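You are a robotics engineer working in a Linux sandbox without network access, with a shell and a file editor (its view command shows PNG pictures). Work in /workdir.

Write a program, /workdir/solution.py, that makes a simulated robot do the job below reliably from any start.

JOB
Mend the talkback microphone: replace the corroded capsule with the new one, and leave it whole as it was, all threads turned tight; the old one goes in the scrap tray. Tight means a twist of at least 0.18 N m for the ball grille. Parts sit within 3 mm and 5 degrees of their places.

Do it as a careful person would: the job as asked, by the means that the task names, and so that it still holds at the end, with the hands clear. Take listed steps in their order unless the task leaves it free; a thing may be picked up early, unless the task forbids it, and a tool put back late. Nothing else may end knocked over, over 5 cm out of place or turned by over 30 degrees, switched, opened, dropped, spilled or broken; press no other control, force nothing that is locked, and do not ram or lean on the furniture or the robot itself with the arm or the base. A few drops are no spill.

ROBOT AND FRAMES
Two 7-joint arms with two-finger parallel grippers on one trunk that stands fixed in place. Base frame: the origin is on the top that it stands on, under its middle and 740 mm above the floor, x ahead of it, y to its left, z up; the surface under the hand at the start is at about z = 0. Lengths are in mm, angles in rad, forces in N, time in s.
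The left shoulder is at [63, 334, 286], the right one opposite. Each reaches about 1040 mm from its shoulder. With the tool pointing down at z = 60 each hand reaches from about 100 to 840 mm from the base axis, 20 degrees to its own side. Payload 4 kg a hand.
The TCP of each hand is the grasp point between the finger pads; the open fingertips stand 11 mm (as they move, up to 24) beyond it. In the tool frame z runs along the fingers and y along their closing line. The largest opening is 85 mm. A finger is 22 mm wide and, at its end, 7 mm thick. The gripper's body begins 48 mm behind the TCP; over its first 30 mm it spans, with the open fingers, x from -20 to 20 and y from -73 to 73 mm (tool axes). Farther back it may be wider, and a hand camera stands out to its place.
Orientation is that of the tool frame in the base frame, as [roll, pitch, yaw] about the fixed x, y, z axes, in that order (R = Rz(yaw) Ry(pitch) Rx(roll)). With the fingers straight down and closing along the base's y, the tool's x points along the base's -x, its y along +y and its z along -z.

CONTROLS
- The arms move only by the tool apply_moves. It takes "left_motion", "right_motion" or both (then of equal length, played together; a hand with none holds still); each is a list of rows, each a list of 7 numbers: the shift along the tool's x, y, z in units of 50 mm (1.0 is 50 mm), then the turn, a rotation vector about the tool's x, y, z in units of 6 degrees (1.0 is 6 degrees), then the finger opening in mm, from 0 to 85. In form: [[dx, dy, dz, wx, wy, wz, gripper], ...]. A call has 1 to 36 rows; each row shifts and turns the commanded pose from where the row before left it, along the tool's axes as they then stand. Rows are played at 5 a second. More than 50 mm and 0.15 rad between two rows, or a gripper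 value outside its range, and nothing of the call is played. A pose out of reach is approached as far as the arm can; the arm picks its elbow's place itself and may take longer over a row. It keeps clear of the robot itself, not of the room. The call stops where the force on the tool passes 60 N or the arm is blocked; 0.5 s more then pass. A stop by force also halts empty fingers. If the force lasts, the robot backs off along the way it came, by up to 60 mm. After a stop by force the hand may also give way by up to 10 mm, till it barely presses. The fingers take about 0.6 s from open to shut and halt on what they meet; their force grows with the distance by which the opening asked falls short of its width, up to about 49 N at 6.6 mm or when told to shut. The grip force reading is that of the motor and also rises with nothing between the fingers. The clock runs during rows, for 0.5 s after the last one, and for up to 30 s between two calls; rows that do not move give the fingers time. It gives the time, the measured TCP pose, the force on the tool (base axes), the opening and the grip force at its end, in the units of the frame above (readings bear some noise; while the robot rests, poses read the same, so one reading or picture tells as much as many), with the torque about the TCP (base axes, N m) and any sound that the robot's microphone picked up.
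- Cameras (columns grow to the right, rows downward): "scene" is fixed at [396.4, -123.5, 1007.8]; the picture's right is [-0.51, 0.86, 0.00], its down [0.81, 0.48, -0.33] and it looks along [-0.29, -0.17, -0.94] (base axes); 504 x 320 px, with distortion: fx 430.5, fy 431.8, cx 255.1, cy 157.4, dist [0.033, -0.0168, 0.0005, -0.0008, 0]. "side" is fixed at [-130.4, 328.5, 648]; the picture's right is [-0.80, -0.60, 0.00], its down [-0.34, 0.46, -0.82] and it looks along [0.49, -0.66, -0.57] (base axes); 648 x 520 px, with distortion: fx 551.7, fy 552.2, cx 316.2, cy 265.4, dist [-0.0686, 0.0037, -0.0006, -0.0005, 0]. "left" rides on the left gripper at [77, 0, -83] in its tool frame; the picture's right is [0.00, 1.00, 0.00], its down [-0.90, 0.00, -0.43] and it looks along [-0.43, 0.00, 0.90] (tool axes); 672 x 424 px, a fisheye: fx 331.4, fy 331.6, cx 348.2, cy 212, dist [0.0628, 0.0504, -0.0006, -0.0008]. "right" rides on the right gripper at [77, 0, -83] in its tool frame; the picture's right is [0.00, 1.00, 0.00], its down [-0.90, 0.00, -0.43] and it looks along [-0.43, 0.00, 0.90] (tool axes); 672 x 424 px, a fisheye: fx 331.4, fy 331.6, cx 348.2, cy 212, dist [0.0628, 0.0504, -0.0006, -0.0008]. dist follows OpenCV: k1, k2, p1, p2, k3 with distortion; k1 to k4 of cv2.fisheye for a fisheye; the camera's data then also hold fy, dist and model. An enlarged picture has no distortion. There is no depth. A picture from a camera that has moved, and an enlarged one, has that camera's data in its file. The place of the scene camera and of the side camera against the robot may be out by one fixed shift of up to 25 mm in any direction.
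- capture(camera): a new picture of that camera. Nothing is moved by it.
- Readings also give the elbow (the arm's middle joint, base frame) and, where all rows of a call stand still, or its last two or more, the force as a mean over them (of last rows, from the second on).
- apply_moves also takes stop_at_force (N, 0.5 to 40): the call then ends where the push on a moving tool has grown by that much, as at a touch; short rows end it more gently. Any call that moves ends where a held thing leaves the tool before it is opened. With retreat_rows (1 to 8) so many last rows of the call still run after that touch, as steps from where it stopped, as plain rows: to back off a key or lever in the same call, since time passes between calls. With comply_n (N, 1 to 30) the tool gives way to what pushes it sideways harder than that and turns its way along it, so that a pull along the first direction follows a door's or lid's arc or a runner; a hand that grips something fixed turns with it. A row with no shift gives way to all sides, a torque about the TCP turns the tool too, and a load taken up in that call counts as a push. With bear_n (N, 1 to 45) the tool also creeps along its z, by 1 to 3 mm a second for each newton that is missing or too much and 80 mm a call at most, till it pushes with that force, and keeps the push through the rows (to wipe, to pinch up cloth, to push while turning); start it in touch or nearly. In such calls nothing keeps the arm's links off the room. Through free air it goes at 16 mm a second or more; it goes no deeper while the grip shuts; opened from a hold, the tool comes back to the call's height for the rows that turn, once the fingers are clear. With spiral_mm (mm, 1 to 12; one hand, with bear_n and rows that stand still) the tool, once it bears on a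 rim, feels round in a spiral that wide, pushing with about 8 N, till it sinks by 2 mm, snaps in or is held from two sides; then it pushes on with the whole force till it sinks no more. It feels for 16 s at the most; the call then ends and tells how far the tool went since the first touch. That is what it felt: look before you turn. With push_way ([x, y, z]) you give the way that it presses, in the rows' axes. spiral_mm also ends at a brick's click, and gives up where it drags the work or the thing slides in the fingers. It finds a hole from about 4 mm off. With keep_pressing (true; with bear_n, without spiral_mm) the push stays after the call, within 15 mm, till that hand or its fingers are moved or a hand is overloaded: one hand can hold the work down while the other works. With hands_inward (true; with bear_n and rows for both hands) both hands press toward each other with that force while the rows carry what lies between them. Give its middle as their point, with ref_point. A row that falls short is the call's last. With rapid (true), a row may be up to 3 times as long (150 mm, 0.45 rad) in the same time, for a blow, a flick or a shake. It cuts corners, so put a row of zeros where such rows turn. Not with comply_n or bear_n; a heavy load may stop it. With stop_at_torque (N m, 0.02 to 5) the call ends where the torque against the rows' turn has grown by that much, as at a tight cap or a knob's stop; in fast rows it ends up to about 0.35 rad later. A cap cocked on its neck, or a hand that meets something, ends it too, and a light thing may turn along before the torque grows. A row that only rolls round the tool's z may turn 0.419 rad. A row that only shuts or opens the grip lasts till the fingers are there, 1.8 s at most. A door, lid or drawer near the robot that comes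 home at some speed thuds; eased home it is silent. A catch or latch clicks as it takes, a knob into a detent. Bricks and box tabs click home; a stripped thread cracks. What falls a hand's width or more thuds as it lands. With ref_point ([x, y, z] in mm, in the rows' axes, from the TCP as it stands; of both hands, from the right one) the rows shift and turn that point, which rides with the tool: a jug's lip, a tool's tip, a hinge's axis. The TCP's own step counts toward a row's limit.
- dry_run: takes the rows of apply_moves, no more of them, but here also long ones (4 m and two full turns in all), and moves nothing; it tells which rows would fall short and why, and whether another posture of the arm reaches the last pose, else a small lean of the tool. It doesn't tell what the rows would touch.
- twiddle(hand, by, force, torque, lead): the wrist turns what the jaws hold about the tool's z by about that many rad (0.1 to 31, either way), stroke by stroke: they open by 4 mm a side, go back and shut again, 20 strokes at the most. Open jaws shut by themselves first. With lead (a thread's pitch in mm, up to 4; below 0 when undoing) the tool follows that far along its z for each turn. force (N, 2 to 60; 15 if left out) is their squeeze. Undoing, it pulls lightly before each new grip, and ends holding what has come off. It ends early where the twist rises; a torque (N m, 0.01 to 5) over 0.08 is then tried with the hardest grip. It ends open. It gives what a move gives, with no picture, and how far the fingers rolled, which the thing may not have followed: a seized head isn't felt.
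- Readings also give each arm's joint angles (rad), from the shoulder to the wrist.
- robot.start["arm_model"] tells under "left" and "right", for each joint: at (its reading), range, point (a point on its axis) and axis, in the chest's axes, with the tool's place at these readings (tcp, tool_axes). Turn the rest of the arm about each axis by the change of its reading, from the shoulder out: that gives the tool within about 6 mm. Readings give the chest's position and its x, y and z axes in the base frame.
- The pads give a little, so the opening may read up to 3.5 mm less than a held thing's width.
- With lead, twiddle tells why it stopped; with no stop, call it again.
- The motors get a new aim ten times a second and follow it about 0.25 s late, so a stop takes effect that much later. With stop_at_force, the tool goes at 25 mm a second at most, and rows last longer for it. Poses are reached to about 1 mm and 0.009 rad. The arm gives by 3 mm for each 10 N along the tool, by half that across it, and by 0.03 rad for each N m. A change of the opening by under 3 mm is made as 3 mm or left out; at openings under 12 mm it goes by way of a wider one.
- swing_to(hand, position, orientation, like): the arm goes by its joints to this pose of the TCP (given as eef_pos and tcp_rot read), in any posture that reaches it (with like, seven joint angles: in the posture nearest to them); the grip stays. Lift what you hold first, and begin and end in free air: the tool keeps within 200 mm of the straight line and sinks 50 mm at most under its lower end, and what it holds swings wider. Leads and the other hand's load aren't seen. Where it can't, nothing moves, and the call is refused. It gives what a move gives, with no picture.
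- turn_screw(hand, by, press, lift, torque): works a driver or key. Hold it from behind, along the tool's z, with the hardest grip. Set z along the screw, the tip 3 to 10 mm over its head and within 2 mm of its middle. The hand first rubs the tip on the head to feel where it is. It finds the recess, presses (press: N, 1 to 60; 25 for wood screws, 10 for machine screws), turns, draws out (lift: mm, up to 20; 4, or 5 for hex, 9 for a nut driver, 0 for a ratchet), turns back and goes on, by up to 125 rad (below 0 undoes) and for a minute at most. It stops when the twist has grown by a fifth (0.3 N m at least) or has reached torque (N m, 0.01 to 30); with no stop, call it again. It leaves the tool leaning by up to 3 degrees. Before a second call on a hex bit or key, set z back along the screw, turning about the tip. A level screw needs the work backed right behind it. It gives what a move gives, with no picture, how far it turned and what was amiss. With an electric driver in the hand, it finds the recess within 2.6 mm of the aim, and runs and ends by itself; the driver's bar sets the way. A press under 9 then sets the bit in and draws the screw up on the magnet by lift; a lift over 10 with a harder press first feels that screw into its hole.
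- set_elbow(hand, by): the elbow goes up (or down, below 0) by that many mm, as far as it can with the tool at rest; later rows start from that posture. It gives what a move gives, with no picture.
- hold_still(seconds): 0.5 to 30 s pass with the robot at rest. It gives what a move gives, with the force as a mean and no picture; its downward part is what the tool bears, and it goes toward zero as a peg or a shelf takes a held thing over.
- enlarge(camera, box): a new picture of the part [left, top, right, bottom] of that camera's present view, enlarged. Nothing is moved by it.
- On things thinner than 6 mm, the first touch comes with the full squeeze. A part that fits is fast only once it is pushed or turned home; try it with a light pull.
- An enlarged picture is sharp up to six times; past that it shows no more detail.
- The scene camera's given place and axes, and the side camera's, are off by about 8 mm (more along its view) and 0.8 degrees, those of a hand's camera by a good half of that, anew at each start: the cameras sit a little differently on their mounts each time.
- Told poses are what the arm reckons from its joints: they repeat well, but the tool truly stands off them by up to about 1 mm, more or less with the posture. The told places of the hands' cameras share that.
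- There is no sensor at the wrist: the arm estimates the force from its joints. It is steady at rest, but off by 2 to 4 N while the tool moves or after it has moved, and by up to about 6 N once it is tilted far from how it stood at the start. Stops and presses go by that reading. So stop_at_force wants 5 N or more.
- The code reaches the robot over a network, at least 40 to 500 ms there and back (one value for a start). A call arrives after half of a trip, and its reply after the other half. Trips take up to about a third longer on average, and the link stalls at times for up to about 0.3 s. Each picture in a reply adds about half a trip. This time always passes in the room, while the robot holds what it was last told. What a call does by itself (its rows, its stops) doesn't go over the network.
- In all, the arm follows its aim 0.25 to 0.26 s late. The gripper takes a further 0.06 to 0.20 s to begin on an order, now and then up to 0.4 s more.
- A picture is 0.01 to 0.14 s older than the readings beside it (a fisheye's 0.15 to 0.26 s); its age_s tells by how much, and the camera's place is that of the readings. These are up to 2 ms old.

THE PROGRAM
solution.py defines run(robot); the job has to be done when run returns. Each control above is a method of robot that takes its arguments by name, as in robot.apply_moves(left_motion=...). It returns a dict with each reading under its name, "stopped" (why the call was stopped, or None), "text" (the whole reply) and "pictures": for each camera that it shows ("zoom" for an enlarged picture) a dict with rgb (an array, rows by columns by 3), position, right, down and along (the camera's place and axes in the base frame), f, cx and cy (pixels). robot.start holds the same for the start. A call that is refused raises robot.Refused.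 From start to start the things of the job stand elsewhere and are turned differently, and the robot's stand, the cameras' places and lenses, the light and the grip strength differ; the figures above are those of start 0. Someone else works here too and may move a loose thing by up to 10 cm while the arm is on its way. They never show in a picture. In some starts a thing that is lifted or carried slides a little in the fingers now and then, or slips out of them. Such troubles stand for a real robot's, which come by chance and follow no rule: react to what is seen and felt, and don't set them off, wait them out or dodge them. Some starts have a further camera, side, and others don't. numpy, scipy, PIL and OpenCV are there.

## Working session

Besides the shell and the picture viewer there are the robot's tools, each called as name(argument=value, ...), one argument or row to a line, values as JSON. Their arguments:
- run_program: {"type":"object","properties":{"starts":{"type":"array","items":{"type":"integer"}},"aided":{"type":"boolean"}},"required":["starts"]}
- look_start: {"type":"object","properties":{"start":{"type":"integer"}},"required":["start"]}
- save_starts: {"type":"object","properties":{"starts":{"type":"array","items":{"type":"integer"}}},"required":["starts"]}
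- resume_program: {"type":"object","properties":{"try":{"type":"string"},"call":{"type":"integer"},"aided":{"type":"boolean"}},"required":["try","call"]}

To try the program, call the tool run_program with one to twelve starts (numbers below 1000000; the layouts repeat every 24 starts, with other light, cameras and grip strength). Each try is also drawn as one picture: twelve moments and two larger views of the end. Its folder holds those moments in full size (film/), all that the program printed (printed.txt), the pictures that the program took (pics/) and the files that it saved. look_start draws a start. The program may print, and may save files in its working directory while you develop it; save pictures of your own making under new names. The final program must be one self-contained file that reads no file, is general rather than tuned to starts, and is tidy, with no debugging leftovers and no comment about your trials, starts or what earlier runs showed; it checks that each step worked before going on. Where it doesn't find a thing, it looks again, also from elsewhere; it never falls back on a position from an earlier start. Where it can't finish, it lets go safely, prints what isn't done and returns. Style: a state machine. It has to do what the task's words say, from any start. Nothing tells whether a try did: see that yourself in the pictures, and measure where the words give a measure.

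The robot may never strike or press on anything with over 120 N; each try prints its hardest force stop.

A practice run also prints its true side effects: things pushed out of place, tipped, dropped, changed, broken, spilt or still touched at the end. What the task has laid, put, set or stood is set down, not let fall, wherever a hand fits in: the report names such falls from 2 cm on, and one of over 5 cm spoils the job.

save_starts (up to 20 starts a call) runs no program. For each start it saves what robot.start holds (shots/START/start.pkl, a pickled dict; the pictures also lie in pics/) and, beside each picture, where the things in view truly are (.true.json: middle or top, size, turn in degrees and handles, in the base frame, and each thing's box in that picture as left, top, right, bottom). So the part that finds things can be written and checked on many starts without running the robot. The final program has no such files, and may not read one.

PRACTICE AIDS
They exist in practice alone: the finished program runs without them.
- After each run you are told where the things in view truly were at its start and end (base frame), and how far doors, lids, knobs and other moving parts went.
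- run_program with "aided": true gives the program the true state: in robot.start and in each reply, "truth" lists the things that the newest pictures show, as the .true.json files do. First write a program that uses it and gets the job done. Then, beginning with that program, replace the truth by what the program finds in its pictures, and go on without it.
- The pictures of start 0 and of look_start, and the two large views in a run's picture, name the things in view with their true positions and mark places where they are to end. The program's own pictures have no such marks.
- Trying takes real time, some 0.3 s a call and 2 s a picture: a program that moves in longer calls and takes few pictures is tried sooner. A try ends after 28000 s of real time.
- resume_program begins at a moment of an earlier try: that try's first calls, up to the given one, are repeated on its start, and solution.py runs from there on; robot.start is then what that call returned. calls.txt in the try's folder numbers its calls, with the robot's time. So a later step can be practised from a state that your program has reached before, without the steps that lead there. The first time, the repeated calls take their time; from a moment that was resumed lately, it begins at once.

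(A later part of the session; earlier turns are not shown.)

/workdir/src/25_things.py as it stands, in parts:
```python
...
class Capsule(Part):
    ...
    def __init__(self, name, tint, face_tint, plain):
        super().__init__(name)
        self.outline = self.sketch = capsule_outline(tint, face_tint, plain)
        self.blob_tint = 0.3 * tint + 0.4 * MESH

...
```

run_program(
  starts=[68,71,72,74,76,77,79,80,81,82],
  aided=true,
)

```text
start 68: the program ran to its end; ended at 2598 s after 1443 calls; force stops 0; side effects: mr dead was dropped, not set down; picture: runs/027_start68/film.png
truly, at the start (base frame, mm): new capsule middle [193.0, 553.0, 12.0], turned 50.0 degrees; ball grille middle [255.0, 250.0, 156.0], turned -90.0 degrees; scrap top [241.0, 43.0, 4.0], turned -61.0 degrees; scrap tray middle [241.0, 43.0, 13.0], turned -61.0 degrees; blue patch plug middle [380.0, -136.0, 7.0], turned 2.0 degrees; maple block middle [660.0, -40.0, 135.0], turned 90.0 degrees; blue patch plug middle [340.0, -136.0, 7.0], turned 2.0 degrees; purple patch plug middle [420.0, -136.0, 7.0], turned 2.0 degrees; yellow patch plug middle [300.0, -136.0, 7.0], turned 2.0 degrees; purple patch plug middle [460.0, -136.0, 7.0], turned 2.0 degrees; red patch plug middle [260.0, 635.0, 7.0], turned -178.0 degrees; yellow patch plug middle [260.0, -136.0, 7.0], turned 2.0 degrees; red patch plug middle [300.0, 635.0, 7.0], turned -178.0 degrees; red patch lead middle [281.0, 759.0, 3.0]; green patch plug middle [340.0, 635.0, 7.0], turned -178.0 degrees; middle fret middle [565.0, 300.0, 146.0], slid to 0.0 (shut 0.0, open 2.0)
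truly, at the end (base frame, mm): new capsule middle [255.0, 250.0, 146.0], turned 79.0 degrees; ball grille middle [248.0, 248.0, 188.0], turned -80.0 degrees; corroded capsule middle [236.0, 47.0, 16.0], turned 120.0 degrees; scrap top [240.0, 43.0, 4.0], turned -60.0 degrees; red patch plug middle [260.0, 635.0, 7.0], turned -178.0 degrees
truly, parts that move: middle fret slides from 0 (shut) to 2 (open) mm: 0 at the start, 0 to 0 on the way, 0 at the end; fret press lever turns from 0 (shut) to 100 (open) degrees: -0 at the start, -0 to -0 on the way, -0 at the end; fret press ram slides from 0 (shut) to 25 (open) mm: 0 at the start, 0 to 0 on the way, 0 at the end
SCRAP: the right hand has lost its load
COVER: the right hand has lost its load
FETCH_GRILLE: the ball grille is not in sight
INSPECT: the ball grille is not in sight
INSPECT: the ball grille is not in sight
FETCH_GRILLE: the ball grille is no longer in its place
COVER: the right arm was stopped: stopped in row 10 (right hand): the force on the tool changed by as much as was asked; the commanded pose now lies on the row's line, as far along as the tool got
COVER: the right arm was stopped: stopped in row 11 (right hand): the force on the tool changed by as much as was asked; the commanded pose now lies on the row's line, as far along as the tool got
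COVER: the right arm was stopped: stopped in row 11 (right hand): the force on the tool changed by as much as was asked; the commanded pose now lies on the row's line, as far along as the tool got
FETCH_GRILLE: the fingers missed the ball grille
COVER: the right arm was stopped: stopped in row 10 (right hand): the force on the tool changed by as much as was asked; the commanded pose now lies on the row's line, as far along as the tool got
COVER: the right arm was stopped: stopped in row 11 (right hand): the force on the tool changed by as much as was asked; the commanded pose now lies on the row's line, as far along as the tool got
COVER: the ball grille sits askew in the fingers
Not done: the ball grille is not screwed tight over the new capsule
survey calibrate unscrew put_aside pull scrap! recover fetch_old scrap fetch_old fetch_new insert press fetch_grille cover! recover fetch_grille! recover inspect! recover inspect! recover fetch_grille! recover fetch_grille put_aside fetch_grille put_aside fetch_grille cover! recover put_aside fetch_grille put_aside fetch_grille cover! recover cover! recover put_aside fetch_grille put_aside fetch_grille! recover fetch_grille cover! recover cover! recover put_aside fetch_grille cover! give_up finish

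start 71: the program ran to its end; ended at 2269 s after 1217 calls; force stops 0; side effects: mr dead was dropped, not set down; picture: runs/027_start71/film.png
truly, at the start (base frame, mm): new capsule middle [294.0, 544.0, 12.0], turned 1.0 degrees; ball grille middle [255.0, 250.0, 156.0], turned -90.0 degrees; scrap top [215.0, 55.0, 4.0], turned -70.0 degrees; microphone leaflet middle [417.0, 222.0, 143.0], turned -91.0 degrees; scrap tray middle [215.0, 55.0, 13.0], turned -70.0 degrees; maple block middle [660.0, -40.0, 135.0], turned 90.0 degrees; blue patch plug middle [380.0, -136.0, 7.0], turned 2.0 degrees; blue patch plug middle [340.0, -136.0, 7.0], turned 2.0 degrees; purple patch plug middle [420.0, -136.0, 7.0], turned 2.0 degrees; yellow patch plug middle [300.0, -136.0, 7.0], turned 2.0 degrees; purple patch plug middle [460.0, -136.0, 7.0], turned 2.0 degrees; middle fret middle [565.0, 300.0, 146.0], slid to 0.0 (shut 0.0, open 2.0); talkback microphone middle [255.0, 250.0, 68.0], turned -90.0 degrees; yellow patch plug middle [260.0, -136.0, 7.0], turned 2.0 degrees; guitar neck middle [565.0, 300.0, 133.0], turned 90.0 degrees; green patch plug middle [380.0, 635.0, 7.0], turned -178.0 degrees
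truly, at the end (base frame, mm): new capsule middle [253.0, 249.0, 146.0], turned 78.0 degrees; ball grille middle [253.0, 249.0, 156.0], turned -162.0 degrees; corroded capsule middle [233.0, 20.0, 16.0], turned -84.0 degrees; scrap top [215.0, 55.0, 4.0], turned -70.0 degrees; red patch plug middle [260.0, 635.0, 7.0], turned -178.0 degrees
truly, parts that move: middle fret slides from 0 (shut) to 2 (open) mm: 0 at the start, 0 to 0 on the way, 0 at the end; fret press lever turns from 0 (shut) to 100 (open) degrees: -0 at the start, -0 to -0 on the way, -0 at the end; fret press ram slides from 0 (shut) to 25 (open) mm: 0 at the start, 0 to 0 on the way, 0 at the end
SCRAP: the right hand has lost its load
FETCH_OLD: the corroded capsule is not in sight
COVER: the right hand has lost its load
INSPECT: the ball grille is not in sight
FETCH_GRILLE: the ball grille is no longer in its place
FETCH_GRILLE: the ball grille is no longer in its place
The microphone is mended.
survey calibrate unscrew put_aside pull scrap! recover fetch_old! recover fetch_old fetch_new insert press fetch_grille cover! recover inspect! recover fetch_grille put_aside fetch_grille! recover fetch_grille! recover fetch_grille put_aside fetch_grille cover tighten finish

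start 72: the program ran to its end; ended at 1898 s after 1073 calls; force stops 0; side effects: none; picture: runs/027_start72/film.png
truly, at the start (base frame, mm): new capsule middle [192.0, -8.0, 12.0], turned -13.0 degrees; ball grille middle [255.0, -250.0, 156.0], turned -90.0 degrees; scrap top [254.0, -442.0, 4.0], turned -102.0 degrees; middle fret middle [565.0, -200.0, 146.0], slid to 0.0 (shut 0.0, open 2.0); fret press lever middle [700.0, -160.0, 470.0], turned to -0.0 degrees (shut 0.0, open 100.0); guitar neck middle [565.0, -200.0, 133.0], turned 90.0 degrees; fret press ram middle [731.0, -200.0, 271.0], slid to 0.0 (shut 0.0, open 25.0); microphone leaflet middle [425.0, -352.0, 143.0], turned -87.0 degrees; capsule board middle [283.0, -48.0, 7.0], turned -78.0 degrees; maple block middle [660.0, -540.0, 135.0], turned 90.0 degrees; green patch plug middle [380.0, 135.0, 7.0], turned -178.0 degrees; green patch plug middle [340.0, 135.0, 7.0], turned -178.0 degrees; polishing cloth middle [698.0, 197.0, 121.0], its own corners [[783.0, 313.0, 121.0], [588.0, 285.0, 121.0], [616.0, 88.0, 121.0], [811.0, 116.0, 121.0]], 100% lying open; red patch plug middle [300.0, 135.0, 7.0], turned -178.0 degrees; talkback microphone middle [255.0, -250.0, 68.0], turned -90.0 degrees; scrap tray middle [254.0, -442.0, 13.0], turned -102.0 degrees
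truly, at the end (base frame, mm): new capsule middle [254.0, -250.0, 146.0], turned 36.0 degrees; ball grille middle [254.0, -250.0, 156.0], turned -64.0 degrees; corroded capsule middle [286.0, -432.0, 16.0], turned -18.0 degrees; scrap top [254.0, -443.0, 4.0], turned -102.0 degrees; yellow patch plug middle [260.0, -635.0, 7.0], turned 2.0 degrees
truly, parts that move: middle fret slides from 0 (shut) to 2 (open) mm: 0 at the start, 0 to 0 on the way, 0 at the end; fret press lever turns from 0 (shut) to 100 (open) degrees: -0 at the start, -0 to -0 on the way, -0 at the end; fret press ram slides from 0 (shut) to 25 (open) mm: 0 at the start, 0 to 0 on the way, 0 at the end
FETCH_OLD: the corroded capsule is not in sight
FETCH_OLD: the corroded capsule is not in sight
FETCH_OLD: the corroded capsule is not in sight
INSERT: the left hand has lost its load
COVER: the left hand has lost its load
Not done: the corroded capsule is not in the scrap tray
survey calibrate unscrew put_aside pull scrap fetch_old! recover fetch_old! recover fetch_old! recover fetch_new put_aside fetch_new insert! recover fetch_new insert press fetch_grille cover! recover tighten finish

start 74: the program ran to its end; ended at 1375 s after 745 calls; force stops 0; side effects: none; picture: runs/027_start74/film.png
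truly, at the start (base frame, mm): new capsule middle [303.0, 526.0, 12.0], turned 134.0 degrees; ball grille middle [255.0, 250.0, 156.0], turned -90.0 degrees; scrap top [221.0, 59.0, 4.0], turned -89.0 degrees; fret press lever middle [700.0, 340.0, 470.0], turned to -0.0 degrees (shut 0.0, open 100.0); middle fret middle [565.0, 300.0, 146.0], slid to 0.0 (shut 0.0, open 2.0); microphone leaflet middle [415.0, 308.0, 143.0], turned -91.0 degrees; guitar neck middle [565.0, 300.0, 133.0], turned 90.0 degrees; fret press ram middle [731.0, 300.0, 271.0], slid to 0.0 (shut 0.0, open 25.0); maple block middle [660.0, -40.0, 135.0], turned 90.0 degrees; scrap tray middle [221.0, 59.0, 13.0], turned -89.0 degrees; talkback microphone middle [255.0, 250.0, 68.0], turned -90.0 degrees; blue patch plug middle [380.0, -136.0, 7.0], turned 2.0 degrees; blue patch plug middle [340.0, -136.0, 7.0], turned 2.0 degrees; purple patch plug middle [420.0, -136.0, 7.0], turned 2.0 degrees; yellow patch plug middle [300.0, -136.0, 7.0], turned 2.0 degrees; purple patch plug middle [460.0, -136.0, 7.0], turned 2.0 degrees
truly, at the end (base frame, mm): new capsule middle [265.0, 429.0, 11.0], turned -159.0 degrees; ball grille middle [359.0, -21.0, 28.0], turned -57.0 degrees; corroded capsule middle [219.0, 60.0, 21.0], turned -94.0 degrees; scrap top [221.0, 59.0, 4.0], turned -89.0 degrees; red patch plug middle [260.0, 635.0, 7.0], turned -178.0 degrees
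truly, parts that move: fret press lever turns from 0 (shut) to 100 (open) degrees: -0 at the start, -0 to -0 on the way, -0 at the end; middle fret slides from 0 (shut) to 2 (open) mm: 0 at the start, 0 to 0 on the way, 0 at the end; fret press ram slides from 0 (shut) to 25 (open) mm: 0 at the start, 0 to 0 on the way, 0 at the end
INSERT: the left hand has lost its load
FETCH_NEW: no free way leads there
FETCH_NEW: no free way leads there
FETCH_NEW: no free way leads there
FETCH_NEW: no free way leads there
FETCH_NEW: no free way leads there
FETCH_NEW: no free way leads there
FETCH_NEW: no free way leads there
FETCH_NEW: no free way leads there
FETCH_NEW: no free way leads there
FETCH_NEW: no free way leads there
FETCH_NEW: no free way leads there
FETCH_NEW: no free way leads there
Not done: the new capsule is not seated; the ball grille is not screwed tight over the new capsule
survey calibrate unscrew put_aside pull scrap fetch_old fetch_new insert! recover fetch_new! recover fetch_new! recover fetch_new! recover fetch_new! recover fetch_new! recover fetch_new! recover fetch_new! recover fetch_new! recover fetch_new! recover fetch_new! recover fetch_new! recover fetch_new! give_up finish

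start 76: the program ran to its end; ended at 2093 s after 1173 calls; force stops 0; side effects: mr dead was dropped, not set down; picture: runs/027_start76/film.png
truly, at the start (base frame, mm): new capsule middle [335.0, 365.0, 12.0], turned 137.0 degrees; ball grille middle [255.0, 250.0, 156.0], turned -90.0 degrees; scrap top [234.0, 56.0, 4.0], turned -76.0 degrees; microphone leaflet middle [428.0, 215.0, 143.0], turned -92.0 degrees; scrap tray middle [234.0, 56.0, 13.0], turned -76.0 degrees; blue patch plug middle [380.0, -136.0, 7.0], turned 2.0 degrees; maple block middle [660.0, -40.0, 135.0], turned 90.0 degrees; blue patch plug middle [340.0, -136.0, 7.0], turned 2.0 degrees; purple patch plug middle [420.0, -136.0, 7.0], turned 2.0 degrees; yellow patch plug middle [300.0, -136.0, 7.0], turned 2.0 degrees; purple patch plug middle [460.0, -136.0, 7.0], turned 2.0 degrees; yellow patch plug middle [260.0, -136.0, 7.0], turned 2.0 degrees; talkback microphone middle [255.0, 250.0, 68.0], turned -90.0 degrees; guitar neck middle [565.0, 300.0, 133.0], turned 90.0 degrees; fret press lever middle [700.0, 340.0, 470.0], turned to -0.0 degrees (shut 0.0, open 100.0); blue patch lead middle [360.0, -259.0, 3.0]
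truly, at the end (base frame, mm): new capsule middle [254.0, 249.0, 146.0], turned 144.0 degrees; ball grille middle [223.0, 17.0, 31.0], turned -29.0 degrees; corroded capsule middle [340.0, 64.0, 12.0], turned -170.0 degrees; scrap top [234.0, 55.0, 4.0], turned -76.0 degrees; red patch plug middle [260.0, 635.0, 7.0], turned -178.0 degrees
truly, parts that move: fret press lever turns from 0 (shut) to 100 (open) degrees: -0 at the start, -0 to -0 on the way, -0 at the end; fret press ram slides from 0 (shut) to 25 (open) mm: 0 at the start, 0 to 0 on the way, 0 at the end; middle fret slides from 0 (shut) to 2 (open) mm: 0 at the start, 0 to 0 on the way, 0 at the end
PUT_ASIDE: the right hand has lost its load
SCRAP: the right hand has lost its load
FETCH_OLD: the corroded capsule is no longer in its place
FETCH_OLD: the corroded capsule is no longer in its place
FETCH_OLD: no free way leads there
FETCH_NEW: no free way leads there
FETCH_NEW: no free way leads there
FETCH_NEW: no free way leads there
FETCH_NEW: no free way leads there
FETCH_GRILLE: the ball grille is not in sight
INSPECT: the ball grille is not in sight
INSPECT: the ball grille is not in sight
FETCH_GRILLE: the ball grille is no longer in its place
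Not done: the corroded capsule is not in the scrap tray; the ball grille is not screwed tight over the new capsule
survey calibrate unscrew put_aside! recover pull scrap! recover fetch_old! recover fetch_old! recover fetch_old! recover fetch_new! recover fetch_new! recover fetch_new! recover fetch_new! recover fetch_new put_aside fetch_new insert press fetch_grille! recover inspect! recover inspect! recover fetch_grille! give_up finish

start 77: the program ran to its end; ended at 2613 s after 1457 calls; force stops 0; side effects: none; picture: runs/027_start77/film.png
truly, at the start (base frame, mm): new capsule middle [320.0, 524.0, 12.0], turned -112.0 degrees; ball grille middle [255.0, 250.0, 156.0], turned -90.0 degrees; scrap top [233.0, 59.0, 4.0], turned -84.0 degrees; microphone leaflet middle [419.0, 222.0, 143.0], turned -93.0 degrees; fret press lever middle [700.0, 340.0, 470.0], turned to -0.0 degrees (shut 0.0, open 100.0); middle fret middle [565.0, 300.0, 146.0], slid to 0.0 (shut 0.0, open 2.0); maple block middle [660.0, -40.0, 135.0], turned 90.0 degrees; guitar neck middle [565.0, 300.0, 133.0], turned 90.0 degrees; blue patch plug middle [380.0, -136.0, 7.0], turned 2.0 degrees; blue patch plug middle [340.0, -136.0, 7.0], turned 2.0 degrees; purple patch plug middle [420.0, -136.0, 7.0], turned 2.0 degrees; scrap tray middle [233.0, 59.0, 13.0], turned -84.0 degrees; yellow patch plug middle [300.0, -136.0, 7.0], turned 2.0 degrees; purple patch plug middle [460.0, -136.0, 7.0], turned 2.0 degrees; yellow patch plug middle [260.0, -136.0, 7.0], turned 2.0 degrees; fret press ram middle [731.0, 300.0, 271.0], slid to 0.0 (shut 0.0, open 25.0)
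truly, at the end (base frame, mm): new capsule middle [255.0, 250.0, 146.0], turned 76.0 degrees; ball grille middle [255.0, 250.0, 156.0], turned 77.0 degrees; corroded capsule middle [233.0, 64.0, 16.0], turned 30.0 degrees; scrap top [232.0, 60.0, 4.0], turned -83.0 degrees; red patch plug middle [260.0, 635.0, 7.0], turned -178.0 degrees
truly, parts that move: fret press lever turns from 0 (shut) to 100 (open) degrees: -0 at the start, -0 to -0 on the way, -0 at the end; middle fret slides from 0 (shut) to 2 (open) mm: 0 at the start, 0 to 0 on the way, 0 at the end; fret press ram slides from 0 (shut) to 25 (open) mm: 0 at the start, 0 to 0 on the way, 0 at the end
SCRAP: the right hand has lost its load
COVER: the right hand has lost its load
COVER: the right arm was stopped: stopped in row 10 (right hand): the force on the tool changed by as much as was asked; the commanded pose now lies on the row's line, as far along as the tool got
COVER: the right arm was stopped: stopped in row 10 (right hand): the force on the tool changed by as much as was asked; the commanded pose now lies on the row's line, as far along as the tool got
COVER: the right arm was stopped: stopped in row 11 (right hand): the force on the tool changed by as much as was asked; the commanded pose now lies on the row's line, as far along as the tool got
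COVER: the right arm was stopped: stopped in row 11 (right hand): the force on the tool changed by as much as was asked; the commanded pose now lies on the row's line, as far along as the tool got
COVER: the ball grille sits askew in the fingers
FETCH_GRILLE: the ball grille is no longer in its place
FETCH_GRILLE: the ball grille is not in sight
The microphone is mended.
survey calibrate unscrew put_aside pull scrap! recover fetch_old scrap fetch_old fetch_new insert press fetch_grille cover! recover fetch_grille put_aside fetch_grille cover! recover put_aside fetch_grille cover! recover cover! recover put_aside fetch_grille cover! recover cover! recover put_aside fetch_grille! recover fetch_grille put_aside fetch_grille! recover fetch_grille put_aside fetch_grille put_aside fetch_grille put_aside fetch_grille put_aside fetch_grille cover tighten finish

start 79: the program ran to its end; ended at 1361 s after 821 calls; force stops 0; side effects: none; picture: runs/027_start79/film.png
truly, at the start (base frame, mm): new capsule middle [277.0, 466.0, 12.0], turned -179.0 degrees; ball grille middle [205.0, 200.0, 156.0], turned -90.0 degrees; scrap top [204.0, 3.0, 4.0], turned -63.0 degrees; microphone leaflet middle [383.0, 226.0, 143.0], turned -90.0 degrees; middle fret middle [515.0, 250.0, 146.0], slid to 0.0 (shut 0.0, open 2.0); guitar neck middle [515.0, 250.0, 133.0], turned 90.0 degrees; fret press lever middle [650.0, 290.0, 470.0], turned to -0.0 degrees (shut 0.0, open 100.0); polishing cloth middle [649.0, 647.0, 121.0], its own corners [[734.0, 763.0, 121.0], [538.0, 734.0, 121.0], [566.0, 538.0, 121.0], [761.0, 566.0, 121.0]], 100% lying open; maple block middle [610.0, -90.0, 135.0], turned 90.0 degrees; fret press ram middle [681.0, 250.0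, 271.0], slid to 0.0 (shut 0.0, open 25.0); green patch plug middle [330.0, 585.0, 7.0], turned -178.0 degrees; green patch plug middle [290.0, 585.0, 7.0], turned -178.0 degrees; talkback microphone middle [205.0, 200.0, 68.0], turned -90.0 degrees; scrap tray middle [204.0, 3.0, 13.0], turned -63.0 degrees; red patch plug middle [250.0, 585.0, 7.0], turned -178.0 degrees; red patch plug middle [210.0, 585.0, 7.0], turned -178.0 degrees
truly, at the end (base frame, mm): new capsule middle [205.0, 200.0, 146.0], turned -9.0 degrees; ball grille middle [205.0, 200.0, 156.0], turned 139.0 degrees; corroded capsule middle [202.0, 2.0, 21.0], turned -77.0 degrees; scrap top [204.0, 3.0, 4.0], turned -63.0 degrees; red patch plug middle [210.0, 585.0, 7.0], turned -178.0 degrees; red patch lead middle [231.0, 709.0, 3.0]; red patch plug middle [250.0, 585.0, 7.0], turned -178.0 degrees
truly, parts that move: middle fret slides from 0 (shut) to 2 (open) mm: 0 at the start, 0 to 0 on the way, 0 at the end; fret press lever turns from 0 (shut) to 100 (open) degrees: -0 at the start, -0 to -0 on the way, -0 at the end; fret press ram slides from 0 (shut) to 25 (open) mm: 0 at the start, 0 to 0 on the way, 0 at the end
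INSERT: the left hand has lost its load
COVER: the right hand has lost its load
The microphone is mended.
survey calibrate unscrew put_aside pull scrap fetch_old fetch_new insert! recover fetch_new insert press fetch_grille cover! recover fetch_grille put_aside fetch_grille put_aside fetch_grille put_aside fetch_grille cover tighten finish

start 80: the program ran to its end; ended at 1909 s after 1057 calls; force stops 0; side effects: none; picture: runs/027_start80/film.png
truly, at the start (base frame, mm): new capsule middle [315.0, 551.0, 12.0], turned 3.0 degrees; ball grille middle [255.0, 250.0, 156.0], turned -90.0 degrees; scrap top [221.0, 56.0, 4.0], turned -75.0 degrees; microphone leaflet middle [427.0, 256.0, 143.0], turned -91.0 degrees; middle fret middle [565.0, 300.0, 146.0], slid to 0.0 (shut 0.0, open 2.0); guitar neck middle [565.0, 300.0, 133.0], turned 90.0 degrees; fret press lever middle [700.0, 340.0, 470.0], turned to -0.0 degrees (shut 0.0, open 100.0); scrap tray middle [221.0, 56.0, 13.0], turned -75.0 degrees; fret press ram middle [731.0, 300.0, 271.0], slid to 0.0 (shut 0.0, open 25.0); polishing cloth middle [698.0, 697.0, 121.0], its own corners [[783.0, 813.0, 121.0], [588.0, 785.0, 121.0], [616.0, 588.0, 121.0], [811.0, 616.0, 121.0]], 100% lying open; maple block middle [660.0, -40.0, 135.0], turned 90.0 degrees; blue patch plug middle [380.0, -135.0, 7.0], turned 2.0 degrees; blue patch plug middle [340.0, -135.0, 7.0], turned 2.0 degrees; purple patch plug middle [420.0, -135.0, 7.0], turned 2.0 degrees; yellow patch plug middle [300.0, -135.0, 7.0], turned 2.0 degrees; talkback microphone middle [255.0, 250.0, 68.0], turned -90.0 degrees
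truly, at the end (base frame, mm): new capsule middle [255.0, 250.0, 146.0], turned 73.0 degrees; ball grille middle [255.0, 250.0, 156.0], turned -78.0 degrees; corroded capsule middle [220.0, 59.0, 21.0], turned -94.0 degrees; scrap top [219.0, 59.0, 4.0], turned -74.0 degrees; red patch plug middle [260.0, 635.0, 7.0], turned -178.0 degrees
truly, parts that move: middle fret slides from 0 (shut) to 2 (open) mm: 0 at the start, 0 to 0 on the way, 0 at the end; fret press lever turns from 0 (shut) to 100 (open) degrees: -0 at the start, -0 to -0 on the way, -0 at the end; fret press ram slides from 0 (shut) to 25 (open) mm: 0 at the start, 0 to 0 on the way, 0 at the end
INSERT: the left hand has lost its load
COVER: the right hand has lost its load
INSPECT: the ball grille is not in sight
The microphone is mended.
survey calibrate unscrew put_aside pull scrap fetch_old fetch_new insert! recover fetch_new insert press fetch_grille cover! recover inspect! recover fetch_grille put_aside fetch_grille put_aside fetch_grille cover tighten finish

start 81: the program ran to its end; ended at 1073 s after 645 calls; force stops 0; side effects: none; picture: runs/027_start81/film.png
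truly, at the start (base frame, mm): new capsule middle [179.0, 463.0, 12.0], turned -165.0 degrees; ball grille middle [255.0, 250.0, 156.0], turned -90.0 degrees; scrap top [230.0, 54.0, 4.0], turned -85.0 degrees; blue patch plug middle [380.0, -136.0, 7.0], turned 2.0 degrees; scrap tray middle [230.0, 54.0, 13.0], turned -85.0 degrees; maple block middle [660.0, -40.0, 135.0], turned 90.0 degrees; blue patch plug middle [340.0, -136.0, 7.0], turned 2.0 degrees; purple patch plug middle [420.0, -136.0, 7.0], turned 2.0 degrees; yellow patch plug middle [300.0, -136.0, 7.0], turned 2.0 degrees; purple patch plug middle [460.0, -136.0, 7.0], turned 2.0 degrees; yellow patch plug middle [260.0, -136.0, 7.0], turned 2.0 degrees; talkback microphone middle [255.0, 250.0, 68.0], turned -90.0 degrees; guitar neck middle [565.0, 300.0, 133.0], turned 90.0 degrees; blue patch lead middle [360.0, -259.0, 3.0]; purple patch lead middle [440.0, -259.0, 3.0]; yellow patch lead middle [280.0, -259.0, 3.0]
truly, at the end (base frame, mm): new capsule middle [254.0, 251.0, 146.0], turned 102.0 degrees; ball grille middle [254.0, 251.0, 156.0], turned -44.0 degrees; corroded capsule middle [230.0, 55.0, 21.0], turned -108.0 degrees; scrap top [232.0, 55.0, 4.0], turned -85.0 degrees; red patch plug middle [260.0, 635.0, 7.0], turned -178.0 degrees
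truly, parts that move: fret press lever turns from 0 (shut) to 100 (open) degrees: -0 at the start, -0 to -0 on the way, -0 at the end; teal mailer front wall turns from 90 (shut) to 0 (open) degrees: 0 at the start, 0 to 0 on the way, 0 at the end; middle fret slides from 0 (shut) to 2 (open) mm: 0 at the start, 0 to 0 on the way, 0 at the end; fret press ram slides from 0 (shut) to 25 (open) mm: 0 at the start, 0 to 0 on the way, 0 at the end
PUT_ASIDE: the right hand has lost its load
INSERT: the left hand has lost its load
The microphone is mended.
survey calibrate unscrew put_aside! recover pull scrap fetch_old fetch_new insert! recover fetch_new put_aside fetch_new insert press fetch_grille cover tighten finish

start 82: the program ran to its end; ended at 1714 s after 1054 calls; force stops 0; side effects: none; picture: runs/027_start82/film.png
truly, at the start (base frame, mm): new capsule middle [247.0, 312.0, 12.0], turned -174.0 degrees; ball grille middle [205.0, 200.0, 156.0], turned -90.0 degrees; scrap top [185.0, 1.0, 4.0], turned -92.0 degrees; microphone leaflet middle [369.0, 219.0, 143.0], turned -93.0 degrees; middle fret middle [515.0, 250.0, 146.0], slid to 0.0 (shut 0.0, open 2.0); guitar neck middle [515.0, 250.0, 133.0], turned 90.0 degrees; maple block middle [610.0, -90.0, 135.0], turned 90.0 degrees; fret press lever middle [650.0, 290.0, 470.0], turned to -0.0 degrees (shut 0.0, open 100.0); fret press ram middle [681.0, 250.0, 271.0], slid to 0.0 (shut 0.0, open 25.0); green patch plug middle [330.0, 585.0, 7.0], turned -178.0 degrees; scrap tray middle [185.0, 1.0, 13.0], turned -92.0 degrees; talkback microphone middle [205.0, 200.0, 68.0], turned -90.0 degrees; green patch plug middle [290.0, 585.0, 7.0], turned -178.0 degrees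; polishing cloth middle [649.0, 647.0, 121.0], its own corners [[734.0, 763.0, 121.0], [538.0, 734.0, 121.0], [566.0, 538.0, 121.0], [761.0, 566.0, 121.0]], 100% lying open; red patch plug middle [250.0, 585.0, 7.0], turned -178.0 degrees; purple patch plug middle [370.0, -186.0, 7.0], turned 2.0 degrees
truly, at the end (base frame, mm): new capsule middle [204.0, 200.0, 146.0], turned -68.0 degrees; ball grille middle [204.0, 200.0, 156.0], turned -67.0 degrees; corroded capsule middle [185.0, 0.0, 21.0], turned -108.0 degrees; scrap top [185.0, 1.0, 4.0], turned -92.0 degrees; red patch plug middle [210.0, 585.0, 7.0], turned -178.0 degrees; red patch lead middle [231.0, 709.0, 3.0]; red patch plug middle [250.0, 585.0, 7.0], turned -178.0 degrees
truly, parts that move: middle fret slides from 0 (shut) to 2 (open) mm: 0 at the start, 0 to 0 on the way, 0 at the end; fret press lever turns from 0 (shut) to 100 (open) degrees: -0 at the start, -0 to -0 on the way, -0 at the end; fret press ram slides from 0 (shut) to 25 (open) mm: 0 at the start, 0 to 0 on the way, 0 at the end
PUT_ASIDE: the right hand has lost its load
INSERT: the right hand has lost its load
COVER: the right arm was stopped: stopped in row 10 (right hand): the force on the tool changed by as much as was asked; the commanded pose now lies on the row's line, as far along as the tool got
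COVER: the right arm was stopped: stopped in row 9 (right hand): the force on the tool changed by as much as was asked; the commanded pose now lies on the row's line, as far along as the tool got
COVER: the right arm was stopped: stopped in row 10 (right hand): the force on the tool changed by as much as was asked; the commanded pose now lies on the row's line, as far along as the tool got
COVER: the right arm was stopped: stopped in row 11 (right hand): the force on the tool changed by as much as was asked; the commanded pose now lies on the row's line, as far along as the tool got
FETCH_GRILLE: the ball grille is no longer in its place
The microphone is mended.
survey calibrate unscrew put_aside! recover pull scrap fetch_old fetch_new put_aside fetch_new insert! recover fetch_new put_aside fetch_new put_aside fetch_new insert press fetch_grille put_aside fetch_grille cover! recover cover! recover put_aside fetch_grille put_aside fetch_grille cover! recover cover! recover put_aside fetch_grille! recover fetch_grille put_aside fetch_grille cover tighten finish
```

```bash
cd /workdir; for r in 72 71 76 68; do echo "== $r"; awk '/STATE SCRAP/{p=1} /STATE FETCH_NEW/{exit} p' runs/027_start$r/log.txt | grep -E "truth corr|FAULT|TROUB|fit measure|go pick" | cut -c9-120 | sed 's/  */ /g; s/capsule_outline//; s/cpu.*//' | awk '/truth/{t=$0; next} {if(t)print t; t=""; print}' | head -13; done
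```

```text
== 72
#191 truth corroded capsule [286.0, -432.0, 16.0] -18.0 90
#200 fit measure  [33] [ 283.29 -438.1 20.5 -0.1 1.57] score 0.39 
#205 fit measure  [35] [ 399.75 -152.54 25.5 -1.71 -0. ] score 0.24 
#211 fit measure  [37] [386.97 142.93 16.5 0.13 -1.57] score 0.32 
#224 fit measure  [41] [ -33.18 -677.81 30.5 0.01 1.57] score 0.03 
#230 fit measure  [43] [ 336.98 -657.98 16.5 0.04 1.57] score 0.26 
#244 fit measure  [47] [ 102.95 -498.86 30.5 -0. 1.57] score 0.03 
#254 fit measure  [49] [ 105.87 -412.13 11.5 -0. -0. ] score 0.02 
#268 fit measure  [53] [ -96.87 -250.96 25.5 1.56 -0. ] score 0.17 
#274 fit measure  [55] [196.23 -3.46 25.5 -0.29 -0. ] score 0.53 
#280 fit measure  [55, 57] [197.81 -5.25 11.5 -1.54 -0. ] score 0.22 
#299 fit measure  [61] [377.5 -96.48 11.5 1.56 0. ] score 0.03 
#305 fit measure  [63] [-27.52 20.98 11.5 2.87 0. ] score 0.34 
== 71
#178 truth corroded capsule [265.0, 44.0, 219.0] -89.0 0
#178 FAULT drop [265.4 43.5 235.8]
#179 truth corroded capsule [233.0, 20.0, 16.0] -84.0 90
#180 TROUBLE the right hand has lost its load
#205 fit measure  [38] [218.48 275.09 25.5 -2.28 -0. ] score 0.34 
#210 fit measure  [40] [276.78 203.69 11.5 -2.56 0. ] score 0.29 
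#225 fit measure  [44] [ 5.76 500.12 25.5 -0.52 -0. ] score 0.03 
#230 fit measure  [46] [386.98 652.68 11.5 1.65 -0. ] score 0.28 
#244 fit measure  [50] [ 42.12 165.49 25.5 -1.57 0. ] score 0.03 
#250 fit measure  [52] [ 381.99 -154.06 30.5 -0.06 1.57] score 0.25 
#265 fit measure  [56] [ -17.93 -762.1 25.5 -3.14 -0. ] score 0.15 
#272 fit measure  [58] [-27.68 -34.53 11.5 -0.22 -0. ] score 0.24 
#287 fit measure  [62] [495.71 518.22 25.5 2.88 0. ] score 0.22 
== 76
#201 truth corroded capsule [305.0, 29.0, 216.0] -89.0 0
#201 FAULT drop [304.1 29.9 233.1]
#202 truth corroded capsule [340.0, 64.0, 11.0] -170.0 90
#203 TROUBLE the right hand has lost its load
#228 fit measure  [48] [213.88 -3.22 20.5 0.02 -1.57] score 0.53 
#234 fit measure  [48, 50] [207.25 -2.16 20.5 0.01 1.57] score 0.35 
#239 fit measure  [52] [205.05 249.23 16.5 0.18 -1.57] score 0.20 
#253 fit measure  [56] [342.51 61.59 25.5 -1.4 0. ] score 0.60 
#259 fit measure  [56, 58] [339.75 64.57 11.5 -1.39 -0. ] score 0.49 
#259 go pick_up 40 [('r', 6.1), ('r', 6.2), ('r', 6.3)]
#265 fit measure  [59] [339.37 63.75 11.5 -1.39 -0. ] score 0.51 
#267 truth corroded capsule [340.0, 64.0, 12.0] -170.0 90
#269 fit measure  [60] [340.18 63.52 11.5 -1.39 -0. ] score 0.22 
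== 68
#169 truth corroded capsule [239.0, 7.0, 220.0] -90.0 0
#169 FAULT drop [238.8 6.4 237.6]
#171 truth corroded capsule [307.0, -51.0, 12.0] 57.0 90
#171 TROUBLE the right hand has lost its load
#196 fit measure  [38] [276.48 204.77 11.5 -2.59 0. ] score 0.30 
#201 fit measure  [40] [205.45 252.62 11.5 -1.87 -0. ] score 0.37 
#216 fit measure  [44] [302.9 -48.33 25.5 -0.54 -0. ] score 0.64 
#222 fit measure  [44, 46] [306.2 -51.94 11.5 -0.58 -0. ] score 0.71 
#222 go pick_up 1127 [('r', 1.7), ('r', 1.7), ('r', 1.9)]
#226 fit measure  [47] [307.36 -52.24 11.5 -0.57 -0. ] score 0.63 
#230 fit measure  [48] [308.52 -53.21 11.5 -0.58 -0. ] score 0.44 
#238 truth corroded capsule [236.0, 47.0, 16.0] 120.0 90
#245 fit measure  [51] [235.6 46.47 15.5 0.52 -0. ] score 0.83 
```

```bash
cd /workdir; ls; ls dev; wc -l src/*.py; cat src/10_head.py src/12_view.py
```

```text
dev
mont.py
pics
runs
shots
solution.py
src
start0
tab.py
v
aided_job.py
c1.py
c_fault.py
c_roll.py
carry.py
data.py
e1.py
e2.py
e3.py
e4.py
e5.py
e6.py
e7.py
ed.py
feel.py
geo.py
geo2.py
geo3.py
mic.py
mk.sh
mk_aided.sh
mock.py
model5.py
mounts.pkl
ov.py
pr.sh
snap.py
spy.py
src_bak1
src_bak2
src_bak3
t_cal.py
t_cand.py
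t_cap.py
t_caps.py
t_cov.py
t_face.py
t_gr.py
t_ins.py
t_plan.py
t_plan2.py
t_spot.py
t_survey.py
tr.sh
views.py
xlib.py
  103 src/10_head.py
  149 src/12_view.py
  112 src/14_shapes.py
  217 src/20_kin.py
  264 src/25_things.py
  248 src/30_arm.py
  571 src/50_job.py
 1664 total
"""Replace the corroded capsule of the talkback microphone.

The hand cameras find the things by fitting their outlines to the pictures, and a state machine
takes the steps. Lengths are in mm, angles in rad and forces in N, in the robot's base frame.
"""
import math
from collections import Counter
from contextlib import suppress
from dataclasses import dataclass
from enum import Enum, auto

import cv2
import numpy as np
from scipy.ndimage import map_coordinates
from scipy.spatial.distance import cdist
from scipy.spatial.transform import Rotation

HANDS = ("left", "right")
UP = np.array([0.0, 0.0, 1.0])
DOWN = np.diag([-1.0, 1.0, -1.0])  # fingers down, closing along y, camera toward the robot
YAWS = np.radians(np.arange(-180, 180, 15))
OPEN, SHUT = 85.0, 0.0
STROKE = 5.0  # the roll of the hand in one grip
ROW_SHIFT, ROW_TURN = 50.0, math.radians(6)  # the units of a row of apply_moves

# The microphone: its base, the threaded boss with the socket, the middle of the ball grille.
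BASE_R, BASE_H = 60.0, 11.0
BOSS_Z, BOSS_R, SOCKET_R = 136.0, 15.0, 7.25
BALL_Z, THREAD_PITCH, THREAD_DEPTH = 156.5, 1.0, 3.0
# The grille: a ball of mesh with a smooth band and a collar. Depths count from the ball's middle.
BALL_R, BAND_R, COLLAR_R, MOUTH_R = 27.0, 26.6, 19.4, 15.6
BAND_TOP, BAND_FOOT, COLLAR_TOP, COLLAR_FOOT = -5.1, 3.1, 18.9, 28.6
# A capsule: a body with a white face in a flat rim at one end and a stub at the other.
CAPSULE_R, BODY_H, STUB_R, STUB_H = 11.5, 26.0, 6.7, 7.0
FACE_R, RIM_R, FACE_OVER_RIM = 9.2, 10.5, 0.25
CAPSULE_H, FACE_Z = BODY_H + STUB_H, BOSS_Z + BODY_H
# What stands round about.
TRAY_SIZE, TRAY_WALL, TRAY_FLOOR, CLUTTER_H = (130.0, 100.0, 25.0), 3.0, 4.0, 14.0
LEAFLET_W, LEAFLET_H, LEAFLET_D, LEAFLET_LEAN = 420.0, 287.0, 145.0, math.radians(20)


class Trouble(Exception):
    """A step did not work out; the state machine looks again and decides."""


def require(condition, otherwise):
    if not condition:
        raise Trouble(otherwise)


def unit(v):
    return v / np.linalg.norm(v, axis=-1, keepdims=True)


def dot(a, b):
    return (a * b).sum(-1, keepdims=True)


def turn(axis, angle):
    """Rotation matrices about one unit axis, for one angle or an array of them."""
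    k = np.cross(np.eye(3), axis)
    angle = np.asarray(angle, float)[..., None, None]
    return np.eye(3) + np.sin(angle) * k + (1 - np.cos(angle)) * (k @ k)


def heading(yaw, tilt=0.0):
    """The level direction of this yaw, turned about y so that x rises by the tilt."""
    return np.stack([np.cos(yaw) * np.cos(tilt), np.sin(yaw), np.cos(yaw) * np.sin(tilt)], -1)


def bearing(axis):
    """The yaw and tilt that give this heading."""
    x, y, z = np.moveaxis(unit(axis), -1, 0)
    return np.stack([np.arctan2(y, np.hypot(x, z)), np.arctan2(z, x)], -1)


def at_height(point, z):
    point = np.asarray(point, float)
    return np.stack(np.broadcast_arrays(point[..., 0], point[..., 1], z), -1)


def apart(a, b):
    """The level distance between points."""
    return np.linalg.norm(a[..., :2] - b[..., :2], axis=-1)


def grid(*ranges):
    return np.stack(np.meshgrid(*ranges, indexing="ij"), -1).reshape(-1, len(ranges))


def around(value, span, step):
    return value + np.arange(-span, span + step / 2, step)


def square(middle, span, step):
    return around(middle[0], span, step), around(middle[1], span, step)


def leaning(rot, leans, yaws=YAWS[::2]):
    """The orientation at many yaws and leaned to all sides (by degrees); and each one's lean."""
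    table = [(lean, side) for lean in np.radians(leans) for side in (YAWS[::3] if lean else [0.0])]
    rots = [turn(heading(side), lean) @ turn(UP, yaws) @ rot for lean, side in table]
    return np.concatenate(rots), np.repeat(np.array(table)[:, 0], len(yaws))


# ---------------------------------------------------------------- pictures and outlines

# A tint weighs the logarithms of red, green, blue and of how busy the picture is. It is scaled
# so that what it names stands out from the usual background by one or more.
TEAL, GREY = np.array([-2.0, 0, 2, 0]), np.array([-4.0, 0, 4, 0])
GOLD, RED = np.array([0.0, 5, -5, 0]), np.array([3.0, -3, 0, 0])
DARK, MESH = np.array([-1.0, -1, 0, 0]), np.array([0.0, 0, 0, 1])
RUST = np.array([-3.0, 0, 0, 0.2])


class View:
    """A picture and its camera, set right by the error of the mount (shift and turn)."""

    def __init__(self, picture, mount):
        self.picture = picture
        told = np.array([picture["right"], picture["down"], picture["along"]])
        self.eye = picture["position"] + mount[:3] @ told
        self.axes = Rotation.from_rotvec(mount[3:]).as_matrix() @ told
        colours = np.log(cv2.GaussianBlur(np.float32(picture["rgb"]), (0, 0), 0.8) + 12)
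        slope = np.linalg.norm(np.dstack(np.gradient(colours, axis=(0, 1))), axis=2)
        self.colours = np.dstack([colours, np.log(cv2.GaussianBlur(slope, (0, 0), 1.0) + 0.01)])

    def project(self, points):
        picture = self.picture
        x, y, z = np.moveaxis((points - self.eye) @ self.axes.T, -1, 0)
        if picture.get("model") == "fisheye":
            off = np.hypot(x, y) + 1e-9
            angle = np.minimum(np.arctan2(off, z), 1.4)
            scale = angle * np.polyval([*picture["dist"][::-1], 1], angle ** 2) / off
        else:
            scale = 1 / np.maximum(z, 1)
        return (picture["cx"] + picture["f"] * x * scale,
                picture["cy"] + picture.get("fy", picture["f"]) * y * scale)

    def sample(self, points):
        """The log colours that the points show; NaN outside the picture."""
        u, v = (np.float32(c).reshape(len(points), -1) for c in self.project(points))
        colours = cv2.remap(self.colours, u, v, cv2.INTER_LINEAR, borderValue=(np.nan,) * 4)
        return colours.reshape(*points.shape[:-1], 4)


def edge(points, tangents, inside, eye, tint):
    """A piece of outline: its points, their outward normals as seen from the eye, their tints."""
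    normals = unit(np.cross(tangents, eye - points))
    normals *= np.sign(dot(normals, points - inside[:, None]))
    return points, normals, np.broadcast_to(tint, (*points.shape[:2], 4))


def where_seen(parts, seen):
    """The pieces without a tint at the points that are hidden."""
    return [(points, normals, tints * seen(points)) for points, normals, tints in parts]


def arc(middle, first, second, radius, angles):
    cos, sin = np.cos(angles)[:, None], np.sin(angles)[:, None]
    first, second = first[:, None], second[:, None]
    return middle[:, None] + radius * (cos * first + sin * second), cos * second - sin * first


def ring(middle, normal, radius, eye, tint, count=72, aside=0.0):
    """A circle with the tint within it or, given a way aside, on that side of it."""
    first = unit(np.cross(normal + 0 * middle, [0.6, 0.8, 0.013]))
    circle = arc(middle, first, np.cross(normal, first), radius, np.arange(count) * math.tau / count)
    return [edge(*circle, middle + aside, eye, tint)]


def ball(middle, radius, eye, tint):
    line = eye - middle
    share = radius ** 2 / dot(line, line)
    return ring(middle + share * line, unit(line), (radius * np.sqrt(1 - share))[:, None], eye, tint)


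def segment(start, end, inside, eye, tint, count):
    line = (end - start)[:, None]
    return edge(start[:, None] + np.linspace(0.1, 0.9, count)[:, None] * line, line, inside, eye, tint)


def barrel(start, end, radius, eye, tint, count, whole=False):
    """A cylinder's two straight edges and two half rims: round its side, or round the whole."""
    middle, line = (start + end) / 2, end - start
    side = unit(np.cross(line, eye - middle))
    front = unit(np.cross(side, line))
    angles = np.linspace(0.3, math.pi - 0.3, count)
    parts = [segment(start + s * side, end + s * side, middle, eye, tint, count)
             for s in (-radius, radius)]
    for rim in (start, end):
        facing = dot(eye - rim, rim - middle) > 0
        bow = np.where(facing & whole, -front, front)
        parts.append(edge(*arc(rim, side, bow, radius, angles), middle + radius * bow, eye, tint))
    return parts


def trace(view, outline, guesses):
    return [np.concatenate(part, 1) for part in zip(*outline(guesses, view))]


def agreement(views, outline, guesses, reach):
    """For each guess, the share of its outline that the pictures bear out within reach."""
    scores = []
    for view in views:
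        for batch in np.array_split(guesses, 1 + len(guesses) // 2000):
            points, normals, tints = trace(view, outline, batch)
            step = view.sample(points - reach * normals) - view.sample(points + reach * normals)
            votes = np.nan_to_num(np.clip((step * tints).sum(-1), -1, 1))
            scores.append(votes.sum(1) / tints.any(-1).sum(1))
    return np.concatenate(scores).reshape(len(views), -1).mean(0)


def refine(views, outline, guess, reach, spread):
    """Draw the outline onto the nearest edges; spread is how far each value may be off."""
    best, spread = guess, np.broadcast_to(spread, guess.shape)
    for width in np.geomspace(reach, min(reach / 2, 0.8), 7):
        offsets, rows = np.linspace(-1.25, 1.25, 41) * width, []
        for view in views:
            points, normals, tints = trace(view, outline, np.vstack([best, best + np.diag(spread) / 1e3]))
            profile = view.sample(points[0, :, None] + offsets[:, None] * normals[0, :, None])
            sums = np.cumsum((profile * tints[0, :, None]).sum(-1), 1)
            step = np.nan_to_num(2 * sums[:, 4:-4] - sums[:, :-8] - sums[:, 8:]) / 4
            peak = np.maximum(step - 0.7 * step.max(1, keepdims=True), 0) ** 2 + 1e-12
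            gaps = peak @ (offsets[4:-4] + offsets[21] / 2) / peak.sum(1)
            slopes = 1e3 * ((points[1:] - points[0]) * normals[0]).sum(-1)
            rows.append(np.vstack([gaps, np.clip(step.max(1), 0, 1) ** 2, slopes]))
        gaps, trust, *slopes = np.hstack(rows)
        slopes, change = np.array(slopes), np.zeros(len(best))
        for scale in width / np.array([1, 2, 4, 6, 6]):
            weighted = slopes * trust / (scale ** 2 + (gaps - change @ slopes) ** 2)
            change = np.linalg.solve(weighted @ slopes.T + np.eye(len(best)),
                                     weighted @ gaps + (guess - best) / spread)
        best = best + change * spread
    return best


def peaks(views, outline, guesses, reach, count):
    """The best guesses that differ from each other, the best first."""
    scores, found = agreement(views, outline, guesses, reach), []
    for _ in range(count):
        found.append(guesses[np.argmax(scores)])
        scores[np.linalg.norm(guesses[:, :2] - found[-1][:2], axis=1) < 5 * reach] = -1
    return found


def fit(views, outline, guesses, reach, spread, count=1):
    """Refine the best guesses; give the best result and how well the pictures bear it out."""
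    results = np.array([refine(views, outline, guess, 1.5 * reach, spread)
                        for guess in peaks(views, outline, guesses, reach, count)])
    scores = agreement(views, outline, results, reach / 2)
    return results[np.argmax(scores)], scores.max()
```

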